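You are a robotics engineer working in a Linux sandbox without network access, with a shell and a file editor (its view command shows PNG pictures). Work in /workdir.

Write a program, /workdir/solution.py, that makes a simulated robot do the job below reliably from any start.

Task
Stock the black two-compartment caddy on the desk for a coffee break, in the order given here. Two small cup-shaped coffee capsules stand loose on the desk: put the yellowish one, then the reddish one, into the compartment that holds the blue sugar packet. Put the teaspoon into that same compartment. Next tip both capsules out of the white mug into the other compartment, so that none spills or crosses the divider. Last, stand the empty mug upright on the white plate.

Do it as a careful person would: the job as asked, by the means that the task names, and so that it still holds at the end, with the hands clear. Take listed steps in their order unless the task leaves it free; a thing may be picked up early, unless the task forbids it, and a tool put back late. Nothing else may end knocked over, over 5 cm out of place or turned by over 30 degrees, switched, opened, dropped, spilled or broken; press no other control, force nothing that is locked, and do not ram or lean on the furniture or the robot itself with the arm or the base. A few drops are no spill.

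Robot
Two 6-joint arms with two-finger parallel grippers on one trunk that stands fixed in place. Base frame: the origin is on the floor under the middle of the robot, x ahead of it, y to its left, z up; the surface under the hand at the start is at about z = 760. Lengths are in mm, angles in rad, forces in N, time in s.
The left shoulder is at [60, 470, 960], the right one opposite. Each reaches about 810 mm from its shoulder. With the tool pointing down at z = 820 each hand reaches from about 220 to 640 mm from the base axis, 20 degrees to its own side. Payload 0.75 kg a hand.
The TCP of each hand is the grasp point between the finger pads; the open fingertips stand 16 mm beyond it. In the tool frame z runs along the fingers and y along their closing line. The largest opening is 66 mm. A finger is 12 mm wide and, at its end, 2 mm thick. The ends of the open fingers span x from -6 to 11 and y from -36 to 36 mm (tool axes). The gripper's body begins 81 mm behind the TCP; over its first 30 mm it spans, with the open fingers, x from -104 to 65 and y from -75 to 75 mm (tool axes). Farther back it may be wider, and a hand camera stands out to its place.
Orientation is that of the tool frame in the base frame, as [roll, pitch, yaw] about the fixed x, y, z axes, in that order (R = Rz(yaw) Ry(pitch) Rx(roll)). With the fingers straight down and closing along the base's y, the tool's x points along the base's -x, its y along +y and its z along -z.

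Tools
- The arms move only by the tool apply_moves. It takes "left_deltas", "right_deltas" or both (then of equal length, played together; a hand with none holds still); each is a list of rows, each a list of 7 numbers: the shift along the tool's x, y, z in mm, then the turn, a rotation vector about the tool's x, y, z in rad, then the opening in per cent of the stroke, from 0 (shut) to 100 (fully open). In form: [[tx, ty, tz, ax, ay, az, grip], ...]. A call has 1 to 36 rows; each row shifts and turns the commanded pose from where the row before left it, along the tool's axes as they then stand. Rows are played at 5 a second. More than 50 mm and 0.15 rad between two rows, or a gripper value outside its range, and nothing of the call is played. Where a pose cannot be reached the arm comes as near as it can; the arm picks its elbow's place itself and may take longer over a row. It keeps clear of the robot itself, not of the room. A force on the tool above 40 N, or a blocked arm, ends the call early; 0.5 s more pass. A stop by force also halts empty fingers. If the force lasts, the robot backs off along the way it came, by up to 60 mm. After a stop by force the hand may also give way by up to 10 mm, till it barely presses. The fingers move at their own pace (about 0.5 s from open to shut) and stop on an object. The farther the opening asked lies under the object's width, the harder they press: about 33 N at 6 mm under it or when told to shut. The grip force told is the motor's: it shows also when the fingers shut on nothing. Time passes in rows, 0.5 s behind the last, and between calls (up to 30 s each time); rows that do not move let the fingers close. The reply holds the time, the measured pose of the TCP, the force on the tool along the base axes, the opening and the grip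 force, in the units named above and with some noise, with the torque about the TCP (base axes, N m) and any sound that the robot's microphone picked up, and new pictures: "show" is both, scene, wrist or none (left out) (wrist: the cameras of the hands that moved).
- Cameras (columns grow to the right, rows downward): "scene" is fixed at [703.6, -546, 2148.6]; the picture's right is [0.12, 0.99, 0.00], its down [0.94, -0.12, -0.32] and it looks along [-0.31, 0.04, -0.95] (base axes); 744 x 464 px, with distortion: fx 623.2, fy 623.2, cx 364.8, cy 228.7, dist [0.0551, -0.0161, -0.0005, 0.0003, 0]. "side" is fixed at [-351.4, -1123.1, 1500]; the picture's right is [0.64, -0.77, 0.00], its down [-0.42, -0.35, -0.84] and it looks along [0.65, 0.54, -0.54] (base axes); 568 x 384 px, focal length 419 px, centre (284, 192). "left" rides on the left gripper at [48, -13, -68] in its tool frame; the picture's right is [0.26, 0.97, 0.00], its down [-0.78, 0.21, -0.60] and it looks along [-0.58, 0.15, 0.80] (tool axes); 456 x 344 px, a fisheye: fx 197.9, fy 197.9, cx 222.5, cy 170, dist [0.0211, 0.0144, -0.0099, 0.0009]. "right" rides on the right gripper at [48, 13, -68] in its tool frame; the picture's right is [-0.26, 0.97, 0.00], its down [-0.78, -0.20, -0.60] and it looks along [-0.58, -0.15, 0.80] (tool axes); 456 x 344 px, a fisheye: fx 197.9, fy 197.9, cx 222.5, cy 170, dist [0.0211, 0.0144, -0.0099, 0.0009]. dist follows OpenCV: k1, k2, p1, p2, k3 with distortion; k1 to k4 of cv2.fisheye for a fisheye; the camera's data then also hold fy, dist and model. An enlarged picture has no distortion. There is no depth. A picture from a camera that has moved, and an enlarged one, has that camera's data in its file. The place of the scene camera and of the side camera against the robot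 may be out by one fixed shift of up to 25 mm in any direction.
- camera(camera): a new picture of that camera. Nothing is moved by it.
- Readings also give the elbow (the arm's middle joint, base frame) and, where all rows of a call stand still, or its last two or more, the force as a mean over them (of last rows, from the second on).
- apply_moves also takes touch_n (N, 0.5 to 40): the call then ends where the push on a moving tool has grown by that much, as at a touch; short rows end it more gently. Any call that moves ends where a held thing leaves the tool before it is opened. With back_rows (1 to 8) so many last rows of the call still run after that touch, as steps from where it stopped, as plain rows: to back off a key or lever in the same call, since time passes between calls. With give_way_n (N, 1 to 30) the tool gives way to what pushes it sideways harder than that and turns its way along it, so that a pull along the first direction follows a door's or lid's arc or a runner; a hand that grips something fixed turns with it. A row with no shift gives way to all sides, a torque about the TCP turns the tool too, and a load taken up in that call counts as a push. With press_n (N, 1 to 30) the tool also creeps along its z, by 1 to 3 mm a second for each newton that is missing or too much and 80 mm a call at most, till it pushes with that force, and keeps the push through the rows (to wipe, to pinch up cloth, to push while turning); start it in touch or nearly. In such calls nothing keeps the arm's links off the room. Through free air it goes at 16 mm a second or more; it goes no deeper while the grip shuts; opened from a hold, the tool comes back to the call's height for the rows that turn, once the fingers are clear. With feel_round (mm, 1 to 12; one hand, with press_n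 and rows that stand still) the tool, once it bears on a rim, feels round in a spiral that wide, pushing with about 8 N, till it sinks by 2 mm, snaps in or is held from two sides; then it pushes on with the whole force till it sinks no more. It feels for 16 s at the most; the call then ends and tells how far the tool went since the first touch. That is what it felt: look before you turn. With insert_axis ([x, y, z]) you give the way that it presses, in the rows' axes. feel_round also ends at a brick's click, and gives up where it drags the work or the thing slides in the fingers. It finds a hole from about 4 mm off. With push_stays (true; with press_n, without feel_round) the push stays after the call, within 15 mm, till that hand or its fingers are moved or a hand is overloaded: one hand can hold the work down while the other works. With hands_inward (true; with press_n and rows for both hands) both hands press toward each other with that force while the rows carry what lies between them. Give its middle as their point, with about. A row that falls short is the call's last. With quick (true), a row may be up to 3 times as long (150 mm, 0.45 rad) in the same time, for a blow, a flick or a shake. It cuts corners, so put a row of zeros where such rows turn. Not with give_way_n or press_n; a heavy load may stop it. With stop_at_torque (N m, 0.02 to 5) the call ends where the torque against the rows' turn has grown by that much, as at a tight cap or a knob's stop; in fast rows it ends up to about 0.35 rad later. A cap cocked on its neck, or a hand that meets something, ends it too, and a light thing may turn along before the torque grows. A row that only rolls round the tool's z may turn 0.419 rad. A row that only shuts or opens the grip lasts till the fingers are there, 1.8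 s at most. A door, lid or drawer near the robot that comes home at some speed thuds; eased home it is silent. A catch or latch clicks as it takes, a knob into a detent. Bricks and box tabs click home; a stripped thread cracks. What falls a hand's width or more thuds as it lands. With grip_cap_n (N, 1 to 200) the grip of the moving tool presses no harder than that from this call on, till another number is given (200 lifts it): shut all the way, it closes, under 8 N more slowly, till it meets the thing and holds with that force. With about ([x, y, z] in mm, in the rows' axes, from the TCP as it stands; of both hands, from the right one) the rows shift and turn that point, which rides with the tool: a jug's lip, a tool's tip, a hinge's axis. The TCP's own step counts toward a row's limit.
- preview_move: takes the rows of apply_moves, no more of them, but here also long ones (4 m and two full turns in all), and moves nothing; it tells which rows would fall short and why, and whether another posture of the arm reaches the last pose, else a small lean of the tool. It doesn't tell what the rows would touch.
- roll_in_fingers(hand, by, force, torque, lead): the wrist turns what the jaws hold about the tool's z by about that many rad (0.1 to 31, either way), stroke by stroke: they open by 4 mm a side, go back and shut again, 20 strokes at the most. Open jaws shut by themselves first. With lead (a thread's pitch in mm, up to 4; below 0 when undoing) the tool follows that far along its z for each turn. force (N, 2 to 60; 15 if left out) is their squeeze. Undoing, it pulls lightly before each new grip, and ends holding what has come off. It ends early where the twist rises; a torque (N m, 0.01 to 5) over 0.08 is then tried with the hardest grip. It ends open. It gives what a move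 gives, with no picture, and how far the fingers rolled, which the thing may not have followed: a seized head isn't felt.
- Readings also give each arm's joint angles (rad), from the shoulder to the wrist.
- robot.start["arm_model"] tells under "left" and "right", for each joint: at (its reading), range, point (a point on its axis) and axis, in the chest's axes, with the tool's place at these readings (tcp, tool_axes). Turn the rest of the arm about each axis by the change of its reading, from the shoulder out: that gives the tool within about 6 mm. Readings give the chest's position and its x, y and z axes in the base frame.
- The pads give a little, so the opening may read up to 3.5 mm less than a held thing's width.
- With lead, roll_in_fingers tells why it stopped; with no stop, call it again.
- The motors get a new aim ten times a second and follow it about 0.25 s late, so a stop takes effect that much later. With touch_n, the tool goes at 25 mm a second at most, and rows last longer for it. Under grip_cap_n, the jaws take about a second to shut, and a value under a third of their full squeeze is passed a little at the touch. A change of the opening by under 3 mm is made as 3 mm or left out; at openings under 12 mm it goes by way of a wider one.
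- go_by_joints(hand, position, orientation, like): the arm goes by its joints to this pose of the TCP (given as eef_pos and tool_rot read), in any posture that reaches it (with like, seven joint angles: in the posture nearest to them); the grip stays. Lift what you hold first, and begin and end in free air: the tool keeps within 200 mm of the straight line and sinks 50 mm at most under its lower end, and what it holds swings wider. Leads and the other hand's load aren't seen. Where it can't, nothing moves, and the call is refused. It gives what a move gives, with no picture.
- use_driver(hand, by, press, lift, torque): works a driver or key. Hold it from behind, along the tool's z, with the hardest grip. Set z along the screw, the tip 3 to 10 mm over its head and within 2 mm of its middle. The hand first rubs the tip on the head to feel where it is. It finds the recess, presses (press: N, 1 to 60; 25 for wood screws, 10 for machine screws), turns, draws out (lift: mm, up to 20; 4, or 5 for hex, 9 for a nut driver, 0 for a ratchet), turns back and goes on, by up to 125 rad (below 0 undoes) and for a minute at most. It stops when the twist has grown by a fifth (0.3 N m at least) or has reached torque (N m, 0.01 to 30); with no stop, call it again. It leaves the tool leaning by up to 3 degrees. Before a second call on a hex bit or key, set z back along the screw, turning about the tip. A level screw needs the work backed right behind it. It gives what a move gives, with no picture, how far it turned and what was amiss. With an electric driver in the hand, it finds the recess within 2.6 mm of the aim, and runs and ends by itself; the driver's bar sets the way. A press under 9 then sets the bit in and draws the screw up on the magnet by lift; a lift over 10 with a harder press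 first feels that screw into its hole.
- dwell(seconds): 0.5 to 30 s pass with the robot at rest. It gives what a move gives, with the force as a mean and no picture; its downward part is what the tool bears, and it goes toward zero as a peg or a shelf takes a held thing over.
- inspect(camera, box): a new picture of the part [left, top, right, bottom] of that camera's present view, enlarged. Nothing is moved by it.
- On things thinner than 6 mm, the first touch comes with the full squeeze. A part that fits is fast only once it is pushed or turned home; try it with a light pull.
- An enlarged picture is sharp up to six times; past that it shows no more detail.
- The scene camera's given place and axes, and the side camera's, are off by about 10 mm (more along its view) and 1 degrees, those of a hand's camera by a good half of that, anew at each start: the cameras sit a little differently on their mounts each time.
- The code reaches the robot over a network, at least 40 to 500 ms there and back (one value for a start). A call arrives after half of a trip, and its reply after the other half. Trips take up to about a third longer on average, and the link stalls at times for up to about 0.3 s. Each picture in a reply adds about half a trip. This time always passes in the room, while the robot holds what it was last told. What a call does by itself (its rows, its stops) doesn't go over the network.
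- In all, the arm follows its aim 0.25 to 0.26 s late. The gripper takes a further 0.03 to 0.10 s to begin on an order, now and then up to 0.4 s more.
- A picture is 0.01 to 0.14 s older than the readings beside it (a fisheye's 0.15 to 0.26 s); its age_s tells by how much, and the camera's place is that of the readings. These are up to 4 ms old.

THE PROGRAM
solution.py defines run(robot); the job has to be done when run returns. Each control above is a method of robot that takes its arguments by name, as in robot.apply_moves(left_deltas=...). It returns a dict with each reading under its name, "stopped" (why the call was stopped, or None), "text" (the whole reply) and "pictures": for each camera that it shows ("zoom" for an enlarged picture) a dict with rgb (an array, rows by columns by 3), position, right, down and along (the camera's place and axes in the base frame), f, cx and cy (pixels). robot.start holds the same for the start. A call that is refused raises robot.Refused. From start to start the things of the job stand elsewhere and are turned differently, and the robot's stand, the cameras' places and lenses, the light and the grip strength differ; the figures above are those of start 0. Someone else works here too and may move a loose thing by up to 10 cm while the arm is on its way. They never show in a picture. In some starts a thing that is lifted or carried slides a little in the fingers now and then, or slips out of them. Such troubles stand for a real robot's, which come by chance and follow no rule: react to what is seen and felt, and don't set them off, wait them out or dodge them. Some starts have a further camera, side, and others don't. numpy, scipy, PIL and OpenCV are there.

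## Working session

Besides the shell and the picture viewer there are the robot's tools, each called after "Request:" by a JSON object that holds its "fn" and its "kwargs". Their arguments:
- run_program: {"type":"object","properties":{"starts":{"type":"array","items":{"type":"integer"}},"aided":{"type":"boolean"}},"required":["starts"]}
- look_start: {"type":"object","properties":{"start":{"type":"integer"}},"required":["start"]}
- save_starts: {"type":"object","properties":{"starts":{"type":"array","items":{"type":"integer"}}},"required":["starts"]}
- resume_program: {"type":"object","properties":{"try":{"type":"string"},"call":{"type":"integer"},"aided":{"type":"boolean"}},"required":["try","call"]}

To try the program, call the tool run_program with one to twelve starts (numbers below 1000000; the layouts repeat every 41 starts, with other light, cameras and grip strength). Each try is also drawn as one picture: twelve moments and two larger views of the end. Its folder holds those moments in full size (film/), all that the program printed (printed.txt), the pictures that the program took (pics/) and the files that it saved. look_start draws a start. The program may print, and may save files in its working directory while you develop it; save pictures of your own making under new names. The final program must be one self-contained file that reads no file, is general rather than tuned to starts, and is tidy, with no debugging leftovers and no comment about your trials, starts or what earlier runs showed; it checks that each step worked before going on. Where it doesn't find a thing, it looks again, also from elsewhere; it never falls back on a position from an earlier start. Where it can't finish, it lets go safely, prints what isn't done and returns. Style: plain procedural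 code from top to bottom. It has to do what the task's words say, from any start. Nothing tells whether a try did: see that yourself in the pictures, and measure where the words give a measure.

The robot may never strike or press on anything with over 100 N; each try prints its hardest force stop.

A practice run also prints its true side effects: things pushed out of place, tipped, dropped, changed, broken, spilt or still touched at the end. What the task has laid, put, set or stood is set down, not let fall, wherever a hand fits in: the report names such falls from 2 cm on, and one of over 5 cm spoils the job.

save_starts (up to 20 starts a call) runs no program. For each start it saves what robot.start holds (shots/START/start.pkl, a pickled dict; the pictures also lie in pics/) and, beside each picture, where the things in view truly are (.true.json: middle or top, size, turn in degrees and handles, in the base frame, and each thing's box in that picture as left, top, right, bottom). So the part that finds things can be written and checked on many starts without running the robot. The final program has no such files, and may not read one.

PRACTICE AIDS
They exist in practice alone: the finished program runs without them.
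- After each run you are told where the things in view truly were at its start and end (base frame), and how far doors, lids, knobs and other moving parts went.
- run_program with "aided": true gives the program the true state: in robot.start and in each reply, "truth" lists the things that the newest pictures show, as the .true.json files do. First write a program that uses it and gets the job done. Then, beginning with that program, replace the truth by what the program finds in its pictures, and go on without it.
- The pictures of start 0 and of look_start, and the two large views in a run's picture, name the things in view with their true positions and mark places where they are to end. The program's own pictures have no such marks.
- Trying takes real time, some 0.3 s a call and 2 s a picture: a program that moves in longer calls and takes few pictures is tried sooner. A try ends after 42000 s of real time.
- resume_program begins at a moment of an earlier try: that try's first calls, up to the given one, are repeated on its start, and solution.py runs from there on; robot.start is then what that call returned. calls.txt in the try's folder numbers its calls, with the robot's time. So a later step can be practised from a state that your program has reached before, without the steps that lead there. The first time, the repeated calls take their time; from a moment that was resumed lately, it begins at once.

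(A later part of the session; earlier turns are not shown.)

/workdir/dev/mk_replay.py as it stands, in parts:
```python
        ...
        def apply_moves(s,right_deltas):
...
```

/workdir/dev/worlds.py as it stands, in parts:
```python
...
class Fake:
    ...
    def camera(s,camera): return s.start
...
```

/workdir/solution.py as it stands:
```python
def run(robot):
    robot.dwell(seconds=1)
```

Request:
{"fn": "resume_program", "kwargs": {"try": "053_start197", "call": 146, "aided": true}}

```text
start 197: the program ran to its end; ended at 339 s after 1 calls; force stops 0; side effects: capsule was dropped, not set down; capsule was dropped, not set down; picture: runs/054_start197/film.png
truly, at the start (base frame, mm): coffee capsule middle [433.0, -356.0, 773.0], turned 3.0 degrees; caddy top [433.0, -461.0, 764.0], turned 176.0 degrees; coffee capsule middle [413.0, -266.0, 773.0], turned 1.0 degrees; teaspoon middle [376.0, -198.0, 767.0], turned -178.0 degrees; coffee mug middle [255.0, -727.0, 807.0], turned 176.0 degrees; coffee capsule middle [289.0, -730.0, 780.0], turned 176.0 degrees; coffee capsule middle [256.0, -727.0, 780.0], turned 176.0 degrees; used plate middle [430.0, -817.0, 770.0], turned 176.0 degrees; sharpener crank middle [394.0, 492.0, 801.0], turned to 0.0 degrees (shut 0.0, open 360.0); shavings drawer middle [384.0, 547.0, 780.0], slid to 0.0 (shut 0.0, open 60.0); blunt pencil middle [398.0, 415.0, 763.0], turned 176.0 degrees; stitch selector middle [582.0, -283.0, 965.0], turned to 0.0 degrees (shut 0.0, open 70.0); blunt pencil middle [396.0, 391.0, 763.0], turned 175.0 degrees; winder spindle middle [656.0, -286.0, 1033.0], turned to 0.0 degrees (shut 0.0, open 360.0)
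truly, at the end (base frame, mm): coffee capsule middle [381.0, -472.0, 777.0], turned -6.0 degrees; caddy top [433.0, -461.0, 764.0], turned 176.0 degrees; coffee capsule middle [321.0, -463.0, 777.0], turned 24.0 degrees; teaspoon middle [360.0, -432.0, 771.0], turned -179.0 degrees; coffee mug middle [420.0, -818.0, 814.0], turned 164.0 degrees; caddy top [424.0, -577.0, 764.0], turned 176.0 degrees; coffee capsule middle [491.0, -554.0, 777.0], turned -91.0 degrees; coffee capsule middle [573.0, -552.0, 777.0], turned 140.0 degrees; used plate middle [430.0, -817.0, 770.0], turned 176.0 degrees
truly, parts that move: sharpener crank turns from 0 (shut) to 360 (open) degrees: 0 at the start, 0 to 0 on the way, 0 at the end; shavings drawer slides from 0 (shut) to 60 (open) mm: 0 at the start, 0 to 0 on the way, 0 at the end; stitch selector turns from 0 (shut) to 70 (open) degrees: 0 at the start, 0 to 0 on the way, 0 at the end; winder spindle turns from 0 (shut) to 360 (open) degrees: 0 at the start, 0 to 0 on the way, 0 at the end; handwheel turns from 0 (shut) to 360 (open) degrees: -0 at the start, -0 to -0 on the way, -0 at the end; sewing speed dial turns from 0 (shut) to 70 (open) degrees: 0 at the start, 0 to 0 on the way, 0 at the end; sewing machine switch turns from 0 (shut) to 20 (open) degrees: -0 at the start, -0 to -0 on the way, -0 at the end; sewing start key slides from 0 (shut) to 3 (open) mm: -0 at the start, -0 to -0 on the way, -0 at the end
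```

Request:
{"fn": "resume_program", "kwargs": {"try": "053_start197", "call": 116, "aided": true}}

```text
start 197: the program ran to its end; ended at 275 s after 1 calls; force stops 0; side effects: coffee mug tipped; coffee mug is still touched; picture: runs/055_start197/film.png
truly, at the start (base frame, mm): coffee capsule middle [433.0, -356.0, 773.0], turned 3.0 degrees; caddy top [433.0, -461.0, 764.0], turned 176.0 degrees; coffee capsule middle [413.0, -266.0, 773.0], turned 1.0 degrees; teaspoon middle [376.0, -198.0, 767.0], turned -178.0 degrees; coffee mug middle [255.0, -727.0, 807.0], turned 176.0 degrees; coffee capsule middle [289.0, -730.0, 780.0], turned 176.0 degrees; coffee capsule middle [256.0, -727.0, 780.0], turned 176.0 degrees; used plate middle [430.0, -817.0, 770.0], turned 176.0 degrees; sharpener crank middle [394.0, 492.0, 801.0], turned to 0.0 degrees (shut 0.0, open 360.0); shavings drawer middle [384.0, 547.0, 780.0], slid to 0.0 (shut 0.0, open 60.0); blunt pencil middle [398.0, 415.0, 763.0], turned 176.0 degrees; stitch selector middle [582.0, -283.0, 965.0], turned to 0.0 degrees (shut 0.0, open 70.0); blunt pencil middle [396.0, 391.0, 763.0], turned 175.0 degrees; winder spindle middle [656.0, -286.0, 1033.0], turned to 0.0 degrees (shut 0.0, open 360.0)
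truly, at the end (base frame, mm): coffee capsule middle [381.0, -472.0, 777.0], turned -6.0 degrees; caddy top [433.0, -461.0, 764.0], turned 176.0 degrees; coffee capsule middle [321.0, -463.0, 777.0], turned 24.0 degrees; teaspoon middle [360.0, -432.0, 771.0], turned -179.0 degrees; coffee mug middle [556.0, -594.0, 987.0], turned -86.0 degrees; coffee capsule middle [521.0, -580.0, 963.0], turned -68.0 degrees; coffee capsule middle [564.0, -574.0, 968.0], turned -127.0 degrees; used plate middle [430.0, -817.0, 770.0], turned 176.0 degrees; food packet middle [543.0, -469.0, 832.0], turned 176.0 degrees; carry caddy middle [429.0, -519.0, 865.0], turned 176.0 degrees; handwheel middle [651.0, -358.0, 975.0], turned to -0.0 degrees (shut 0.0, open 360.0); stitch selector middle [582.0, -283.0, 965.0], turned to 0.0 degrees (shut 0.0, open 70.0); winder spindle middle [656.0, -286.0, 1033.0], turned to 0.0 degrees (shut 0.0, open 360.0); sewing speed dial middle [582.0, -283.0, 875.0], turned to 0.0 degrees (shut 0.0, open 70.0); thread spool middle [798.0, -637.0, 1227.0], turned -105.0 degrees; sewing machine switch middle [566.0, -314.0, 795.0], turned to -0.0 degrees (shut 0.0, open 20.0)
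truly, parts that move: sharpener crank turns from 0 (shut) to 360 (open) degrees: 0 at the start, 0 to 0 on the way, 0 at the end; shavings drawer slides from 0 (shut) to 60 (open) mm: 0 at the start, 0 to 0 on the way, 0 at the end; stitch selector turns from 0 (shut) to 70 (open) degrees: 0 at the start, 0 to 0 on the way, 0 at the end; winder spindle turns from 0 (shut) to 360 (open) degrees: 0 at the start, 0 to 0 on the way, 0 at the end; handwheel turns from 0 (shut) to 360 (open) degrees: -0 at the start, -0 to -0 on the way, -0 at the end; sewing speed dial turns from 0 (shut) to 70 (open) degrees: 0 at the start, 0 to 0 on the way, 0 at the end; sewing machine switch turns from 0 (shut) to 20 (open) degrees: -0 at the start, -0 to -0 on the way, -0 at the end; sewing start key slides from 0 (shut) to 3 (open) mm: -0 at the start, -0 to -0 on the way, -0 at the end
```

```bash
cd /workdir && cat > dev/poll.py <<'E'
import numpy as np
from scipy.spatial.transform import Rotation as Ro
STEPS,DEG,POLL=%s
def run(robot):
    r=robot.start;last=[None]
    c,s=np.cos(np.radians(-4)),np.sin(np.radians(-4))
    def show(r,tag=''):
        o=[]
        for t in r.get('truth',[]):
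            if t['name'] in('coffee capsule','coffee mug'):
                x,y,z=np.array(t['centre'])-[429,-519,760];p=[round(c*x+s*y),round(c*y-s*x),round(z)]
                if p[1]<0:o.append('%%s%%s%%d'%%(t['name'][7],p,t['tilt']))
        o=' '.join(o).replace(', ',',')
        if o!=last[0] or tag: print(tag,r.get('time'),o,'THUD'*('thud' in r.get('text','')))
        last[0]=o
    show(r,'start');show(robot.camera(camera='scene'),'cam');print(r['right_eef_pos'],r['right_tool_rot'],r['right_finger_gap'],r['right_gripper_force'])
    for k in range(STEPS):
        R=Ro.from_euler('xyz',r['right_tool_rot']).as_matrix();ax=np.cross(R[:,2],[0,0,1]);ax/=np.linalg.norm(ax)
        r=robot.apply_moves(right_deltas=[[*(R.T@[0,0,.6*DEG]),*(R.T@ax*np.radians(DEG/2)),0]]*2+[[0]*7]*(0 if POLL else 4));show(r,'step')
        for _ in range(POLL): show(robot.preview_move(right_deltas=[[0]*7]))
    show(robot.dwell(seconds=1),'end')
E
python3 -c "open('solution.py','w').write(open('dev/poll.py').read()%'5,5,0')"
```

```text
(no output)
```

Request:
{"fn": "resume_program", "kwargs": {"try": "053_start197", "call": 116, "aided": true}}

```text
start 197: the program ran to its end; ended at 284 s after 7 calls; force stops 0; side effects: coffee mug tipped; coffee mug is still touched; picture: runs/056_start197/film.png
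truly, at the start (base frame, mm): coffee capsule middle [433.0, -356.0, 773.0], turned 3.0 degrees; caddy top [433.0, -461.0, 764.0], turned 176.0 degrees; coffee capsule middle [413.0, -266.0, 773.0], turned 1.0 degrees; teaspoon middle [376.0, -198.0, 767.0], turned -178.0 degrees; coffee mug middle [255.0, -727.0, 807.0], turned 176.0 degrees; coffee capsule middle [289.0, -730.0, 780.0], turned 176.0 degrees; coffee capsule middle [256.0, -727.0, 780.0], turned 176.0 degrees; used plate middle [430.0, -817.0, 770.0], turned 176.0 degrees; sharpener crank middle [394.0, 492.0, 801.0], turned to 0.0 degrees (shut 0.0, open 360.0); shavings drawer middle [384.0, 547.0, 780.0], slid to 0.0 (shut 0.0, open 60.0); blunt pencil middle [398.0, 415.0, 763.0], turned 176.0 degrees; stitch selector middle [582.0, -283.0, 965.0], turned to 0.0 degrees (shut 0.0, open 70.0); blunt pencil middle [396.0, 391.0, 763.0], turned 175.0 degrees; winder spindle middle [656.0, -286.0, 1033.0], turned to 0.0 degrees (shut 0.0, open 360.0)
truly, at the end (base frame, mm): coffee capsule middle [381.0, -472.0, 777.0], turned -6.0 degrees; caddy top [433.0, -461.0, 764.0], turned 176.0 degrees; coffee capsule middle [321.0, -463.0, 777.0], turned 24.0 degrees; teaspoon middle [360.0, -432.0, 771.0], turned -179.0 degrees; coffee mug middle [566.0, -596.0, 1027.0], turned -85.0 degrees; coffee capsule middle [494.0, -603.0, 777.0], turned 27.0 degrees; used plate middle [430.0, -817.0, 770.0], turned 176.0 degrees; food packet middle [543.0, -469.0, 832.0], turned 176.0 degrees; carry caddy middle [429.0, -519.0, 865.0], turned 176.0 degrees; handwheel middle [651.0, -358.0, 975.0], turned to -0.0 degrees (shut 0.0, open 360.0); stitch selector middle [582.0, -283.0, 965.0], turned to 0.0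 degrees (shut 0.0, open 70.0); thread spool middle [798.0, -637.0, 1227.0], turned -105.0 degrees; winder spindle middle [656.0, -286.0, 1033.0], turned to 0.0 degrees (shut 0.0, open 360.0); sewing speed dial middle [582.0, -283.0, 875.0], turned to 0.0 degrees (shut 0.0, open 70.0); thread spool middle [834.0, -619.0, 1227.0], turned -174.0 degrees; thread spool middle [838.0, -577.0, 1227.0], turned -160.0 degrees
truly, parts that move: sharpener crank turns from 0 (shut) to 360 (open) degrees: 0 at the start, 0 to 0 on the way, 0 at the end; shavings drawer slides from 0 (shut) to 60 (open) mm: 0 at the start, 0 to 0 on the way, 0 at the end; stitch selector turns from 0 (shut) to 70 (open) degrees: 0 at the start, 0 to 0 on the way, 0 at the end; winder spindle turns from 0 (shut) to 360 (open) degrees: 0 at the start, 0 to 0 on the way, 0 at the end; handwheel turns from 0 (shut) to 360 (open) degrees: -0 at the start, -0 to -0 on the way, -0 at the end; sewing speed dial turns from 0 (shut) to 70 (open) degrees: 0 at the start, 0 to 0 on the way, 0 at the end; sewing machine switch turns from 0 (shut) to 20 (open) degrees: -0 at the start, -0 to -0 on the way, -0 at the end
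start 273.1 m[132,-66,228]95 c[139,-47,208]108 
cam None m[132,-66,228]95 c[139,-45,208]108 
[531.3, -580.2, 1023.4] [1.494, -0.077, 1.621] 4.4 30.3
step 275.1 m[134,-67,234]100 c[143,-47,215]113 
step 276.9 m[134,-67,242]104 c[145,-47,224]117 
step 278.7 m[136,-67,249]109 c[148,-47,232]122 
step 280.5 m[140,-67,258]114 c[145,-24,17]180 THUD
step 282.3 m[142,-67,267]119 c[145,-24,17]180 
end 283.8 m[142,-67,267]119 c[145,-24,17]180
```

```bash
cd /workdir && python3 - <<'E'
s=open('dev/poll.py').read()%'0,5,0'
s=s.replace("    show(robot.dwell","    show(robot.camera(camera='right'),'wrist')\n    show(robot.dwell")
open('solution.py','w').write(s)
E
```

```text
(no output)
```

Request:
{"fn": "resume_program", "kwargs": {"try": "053_start197", "call": 120, "aided": true}}

```text
start 197: the program ran to its end; ended at 282 s after 3 calls; force stops 0; side effects: coffee mug tipped; coffee mug is still touched; capsule was dropped, not set down; capsule was dropped, not set down; picture: runs/057_start197/film.png
truly, at the start (base frame, mm): coffee capsule middle [433.0, -356.0, 773.0], turned 3.0 degrees; caddy top [433.0, -461.0, 764.0], turned 176.0 degrees; coffee capsule middle [413.0, -266.0, 773.0], turned 1.0 degrees; teaspoon middle [376.0, -198.0, 767.0], turned -178.0 degrees; coffee mug middle [255.0, -727.0, 807.0], turned 176.0 degrees; coffee capsule middle [289.0, -730.0, 780.0], turned 176.0 degrees; coffee capsule middle [256.0, -727.0, 780.0], turned 176.0 degrees; used plate middle [430.0, -817.0, 770.0], turned 176.0 degrees; sharpener crank middle [394.0, 492.0, 801.0], turned to 0.0 degrees (shut 0.0, open 360.0); shavings drawer middle [384.0, 547.0, 780.0], slid to 0.0 (shut 0.0, open 60.0); blunt pencil middle [398.0,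 415.0, 763.0], turned 176.0 degrees; stitch selector middle [582.0, -283.0, 965.0], turned to 0.0 degrees (shut 0.0, open 70.0); blunt pencil middle [396.0, 391.0, 763.0], turned 175.0 degrees; winder spindle middle [656.0, -286.0, 1033.0], turned to 0.0 degrees (shut 0.0, open 360.0)
truly, at the end (base frame, mm): coffee capsule middle [381.0, -472.0, 777.0], turned -6.0 degrees; caddy top [433.0, -461.0, 764.0], turned 176.0 degrees; coffee capsule middle [321.0, -463.0, 777.0], turned 24.0 degrees; teaspoon middle [360.0, -432.0, 771.0], turned -179.0 degrees; coffee mug middle [535.0, -596.0, 1001.0], turned -85.0 degrees; coffee capsule middle [573.0, -552.0, 777.0], turned 140.0 degrees; used plate middle [430.0, -817.0, 770.0], turned 176.0 degrees; carry caddy middle [429.0, -519.0, 865.0], turned 176.0 degrees; food packet middle [543.0, -469.0, 832.0], turned 176.0 degrees; handwheel middle [651.0, -358.0, 975.0], turned to -0.0 degrees (shut 0.0, open 360.0); stitch selector middle [582.0, -283.0, 965.0], turned to 0.0 degrees (shut 0.0, open 70.0); winder spindle middle [656.0, -286.0, 1033.0], turned to 0.0 degrees (shut 0.0, open 360.0); sewing speed dial middle [582.0, -283.0, 875.0], turned to 0.0 degrees (shut 0.0, open 70.0); sewing machine switch middle [566.0, -314.0, 795.0], turned to -0.0 degrees (shut 0.0, open 20.0); thread spool middle [798.0, -637.0, 1227.0], turned -105.0 degrees; thread spool middle [535.0, -297.0, 787.0], turned -142.0 degrees
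truly, parts that move: sharpener crank turns from 0 (shut) to 360 (open) degrees: 0 at the start, 0 to 0 on the way, 0 at the end; shavings drawer slides from 0 (shut) to 60 (open) mm: 0 at the start, 0 to 0 on the way, 0 at the end; stitch selector turns from 0 (shut) to 70 (open) degrees: 0 at the start, 0 to 0 on the way, 0 at the end; winder spindle turns from 0 (shut) to 360 (open) degrees: 0 at the start, 0 to 0 on the way, 0 at the end; handwheel turns from 0 (shut) to 360 (open) degrees: -0 at the start, -0 to -0 on the way, -0 at the end; sewing speed dial turns from 0 (shut) to 70 (open) degrees: 0 at the start, 0 to 0 on the way, 0 at the end; sewing machine switch turns from 0 (shut) to 20 (open) degrees: -0 at the start, -0 to -0 on the way, -0 at the end
start 280.3 m[111,-69,241]116 c[146,-23,17]102 THUD
cam None m[111,-69,241]116 c[146,-23,17]102 
[499.2, -582.5, 1024.8] [1.129, -0.063, 1.642] 4.4 30.3
wrist None m[111,-69,241]116 c[146,-23,17]102 
end 282.2 m[111,-69,241]116 c[146,-23,17]102
```

```bash
cd /workdir && python3 - <<'E'
s=open('dev/poll.py').read()%'0,5,0'
s=s.replace("    show(robot.dwell","""    R=Ro.from_euler('xyz',r['right_tool_rot']);R2=Ro.from_euler('xyz',[1.129,-0.063,1.642])
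    d=[*R.inv().apply(np.array([499.2,-582.5,1024.8])-r['right_eef_pos']),*(R.inv()*R2).as_rotvec()]
    print(np.round(d,2))
    r=robot.apply_moves(right_deltas=[[float(x)/2 for x in d]+[0]]*2+[[0]*7]*4);show(r,'step')
    show(robot.dwell""")
open('solution.py','w').write(s)
E
```

```text
(no output)
```

Request:
{"fn": "resume_program", "kwargs": {"try": "053_start197", "call": 119, "aided": true}}

```text
start 197: the program ran to its end; ended at 282 s after 3 calls; force stops 0; side effects: coffee mug tipped; coffee mug is still touched; picture: runs/058_start197/film.png
truly, at the start (base frame, mm): coffee capsule middle [433.0, -356.0, 773.0], turned 3.0 degrees; caddy top [433.0, -461.0, 764.0], turned 176.0 degrees; coffee capsule middle [413.0, -266.0, 773.0], turned 1.0 degrees; teaspoon middle [376.0, -198.0, 767.0], turned -178.0 degrees; coffee mug middle [255.0, -727.0, 807.0], turned 176.0 degrees; coffee capsule middle [289.0, -730.0, 780.0], turned 176.0 degrees; coffee capsule middle [256.0, -727.0, 780.0], turned 176.0 degrees; used plate middle [430.0, -817.0, 770.0], turned 176.0 degrees; sharpener crank middle [394.0, 492.0, 801.0], turned to 0.0 degrees (shut 0.0, open 360.0); shavings drawer middle [384.0, 547.0, 780.0], slid to 0.0 (shut 0.0, open 60.0); blunt pencil middle [398.0, 415.0, 763.0], turned 176.0 degrees; stitch selector middle [582.0, -283.0, 965.0], turned to 0.0 degrees (shut 0.0, open 70.0); blunt pencil middle [396.0, 391.0, 763.0], turned 175.0 degrees; winder spindle middle [656.0, -286.0, 1033.0], turned to 0.0 degrees (shut 0.0, open 360.0)
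truly, at the end (base frame, mm): coffee capsule middle [381.0, -472.0, 777.0], turned -6.0 degrees; caddy top [433.0, -461.0, 764.0], turned 176.0 degrees; coffee capsule middle [321.0, -463.0, 777.0], turned 24.0 degrees; teaspoon middle [360.0, -432.0, 771.0], turned -179.0 degrees; coffee mug middle [536.0, -596.0, 999.0], turned -85.0 degrees; coffee capsule middle [465.0, -594.0, 777.0], turned -38.0 degrees; used plate middle [430.0, -817.0, 770.0], turned 176.0 degrees; carry caddy middle [429.0, -519.0, 865.0], turned 176.0 degrees; food packet middle [543.0, -469.0, 832.0], turned 176.0 degrees; handwheel middle [651.0, -358.0, 975.0], turned to -0.0 degrees (shut 0.0, open 360.0); stitch selector middle [582.0, -283.0, 965.0], turned to 0.0 degrees (shut 0.0, open 70.0); winder spindle middle [656.0, -286.0, 1033.0], turned to 0.0 degrees (shut 0.0, open 360.0); sewing speed dial middle [582.0, -283.0, 875.0], turned to 0.0 degrees (shut 0.0, open 70.0); sewing machine switch middle [566.0, -314.0, 795.0], turned to -0.0 degrees (shut 0.0, open 20.0); thread spool middle [798.0, -637.0, 1227.0], turned -105.0 degrees; thread spool middle [535.0, -297.0, 787.0], turned -142.0 degrees
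truly, parts that move: sharpener crank turns from 0 (shut) to 360 (open) degrees: 0 at the start, 0 to 0 on the way, 0 at the end; shavings drawer slides from 0 (shut) to 60 (open) mm: 0 at the start, 0 to 0 on the way, 0 at the end; stitch selector turns from 0 (shut) to 70 (open) degrees: 0 at the start, 0 to 0 on the way, 0 at the end; winder spindle turns from 0 (shut) to 360 (open) degrees: 0 at the start, 0 to 0 on the way, 0 at the end; handwheel turns from 0 (shut) to 360 (open) degrees: -0 at the start, -0 to -0 on the way, -0 at the end; sewing speed dial turns from 0 (shut) to 70 (open) degrees: 0 at the start, 0 to 0 on the way, 0 at the end; sewing machine switch turns from 0 (shut) to 20 (open) degrees: -0 at the start, -0 to -0 on the way, -0 at the end
start 278.5 m[117,-72,237]110 c[129,-52,220]123 
cam None m[117,-72,237]110 c[129,-52,220]123 
[507.7, -585.0, 1024.7] [1.225, -0.063, 1.625] 4.4 30.3
[ 2.96  2.75 -7.89 -0.09  0.02  0.01]
step 280.4 m[112,-69,239]116 c[60,-44,17]0 THUD
end 282.0 m[112,-69,239]116 c[60,-44,17]0
```

```bash
cd /workdir && cp keep/final_1.py solution.py; cat dev/toy.py dev/toy2.py; grep -h "plan_mug_grasp" runs/05[02]_*/log.txt runs/040*/log.txt | awk '{print $9,$10}' | tr -d '[' | awk '{print $1}' | uniq | tr '\n' ' '
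```

```text
import mujoco,numpy as np,sys
from scipy.spatial.transform import Rotation as Rot
def model(mu,N=16):
    walls=''.join('<geom type="box" size="0.00185 %.4f 0.0475" pos="%.5f %.5f -0.0475" euler="0 0 %.4f"/>'%(0.04*np.tan(np.pi/N),0.03815*np.cos(a)-0.04,0.03815*np.sin(a),a) for a in (np.arange(N)+np.random.rand())*2*np.pi/N)
    v=' '.join('%.5f %.5f %.5f'%(r*np.cos(a),r*np.sin(a),z) for r,z in((0.0145,-0.0125),(0.0115,0.0135)) for a in np.arange(20)*np.pi/10)
    cap='<body pos="0 0 0"><freejoint/><geom type="mesh" mesh="c" mass="0.006"/><geom type="cylinder" size="0.017 0.0008" pos="0 0 -0.0127" mass="0.0005"/></body>'
    return mujoco.MjModel.from_xml_string(f'''<mujoco><compiler angle="radian"/><option timestep="0.002" cone="elliptic" impratio="10" integrator="implicitfast"/>
<default><geom friction="{mu} 0.005 0.0001" solref="0.005 1" condim="4"/></default><asset><mesh name="c" vertex="{v}"/></asset>
<worldbody><body pos="0 0 0"><joint name="j" axis="0 1 0" armature="10"/>{walls}<geom type="cylinder" size="0.04 0.003" pos="-0.04 0 -0.092"/></body>{cap}{cap}</worldbody></mujoco>''')
def trial(profile,mu):
    m=model(mu);d=mujoco.MjData(m);a=np.random.rand()*np.pi
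    for i,s in enumerate((1,-1)): d.qpos[1+7*i:4+7*i]=[-0.04+s*0.0172*np.cos(a),s*0.0172*np.sin(a),-0.0754]
    T,A=np.array(profile).T;out=[[],[]];D=(-0.02,-0.05,-0.08)
    while d.time<T[-1]:
        q=np.radians(np.interp([d.time,d.time+0.002],T,A));d.qpos[0]=q[0];d.qvel[0]=(q[1]-q[0])/0.002
        mujoco.mj_step(m,d)
        if q[0]>1.4:
            for i in (0,1):
                p=d.qpos[1+7*i:4+7*i]
                if len(out[i])<3 and p[2]<D[len(out[i])]: out[i].append([p[0]*1000,p[1]*1000,np.degrees(q[0])])
            if len(out[0])==len(out[1])==3: break
    return [o for o in out if len(o)==3]
if __name__=='__main__':
  for name,prof in dict(now=[(0,0),(2,84),(5.6,122),(7,122)],fast=[(0,0),(2,84),(3.2,122),(5,122)],slow=[(0,0),(2,84),(12,122),(13,122)]).items():
    for mu in (0.35,0.5):
        n=100;r=np.array([o for _ in range(n) for o in trial(prof,mu)])
        print(name,mu,'stuck',2*n-len(r),'tilt',np.percentile(r[:,0,2],[5,50,95]).round())
        for k in (0,2): print('   fwd',np.percentile(r[:,k,0],[0,1,5,50,95,100]).round(),'side',np.percentile(abs(r[:,k,1]),[50,95,100]).round())
import toy,numpy as np,mujoco
src=open('toy.py').read().split("if __name__")[0].replace('{walls}<geom','{walls}<geom type="box" size="0.075 0.02 0.0125" pos="-0.078 0 {0.0925-DEPTH}"/><geom').replace('solref="0.005 1"','solref="0.005 {DAMP}"')
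exec(src)
for DEPTH in (0.004,0.012,0.022):
 for DAMP in (1,0.3):
  for name,prof in dict(now=[(0,0),(2,84),(5.6,122),(7,122)],fast=[(0,0),(2,84),(3.2,128),(5,128)]).items():
        n=100;r=np.array([o for _ in range(n) for o in trial(prof,0.33)])
        print(DEPTH,DAMP,name,'stuck',2*n-len(r),'tilt',np.percentile(r[:,0,2],[5,50,95]).round(),'fwd',np.percentile(r[:,2,0],[0,1,5,50,95,100]).round(),'side',np.percentile(abs(r[:,2,1]),[50,95,100]).round())
1.52 -1.47 1.51 1.33 1.55 1.39 1.4 1.41 1.44 1.3 1.4 1.38 1.29 1.4 1.48 -1.05 1.37 1.19 -1.07 1.39 -1.35 1.34 1.38 1.4 -2.05 1.41 1.4 -0.57 1.4 -1.68 1.4 -1.86 1.41 
```

```bash
cd /workdir && cmp solution.py keep/final_1.py && echo same && wc solution.py && grep -n -i -E "truth|open\(|pickle|\.json|start [0-9]|trial|debug" solution.py | head -20; ls; ls runs 2>/dev/null | tail -5
```

```text
same
 1584 10439 80106 solution.py
498:        trial = dict(world, spots={**world["spots"], name: spot})
499:        refine(trial, [shot], [], [name], (8, 4, 2) if shot["source"] == "scene" else (12, 6, 3))
500:        return agreement(trial, shot, name), trial["spots"][name]
__pycache__
build.sh
dev
keep
pics
runs
shots
solution.py
src
src_v1
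src_v2
src_v3
src_v4
src_v5
src_v6
start0
054_start197
055_start197
056_start197
057_start197
058_start197
```

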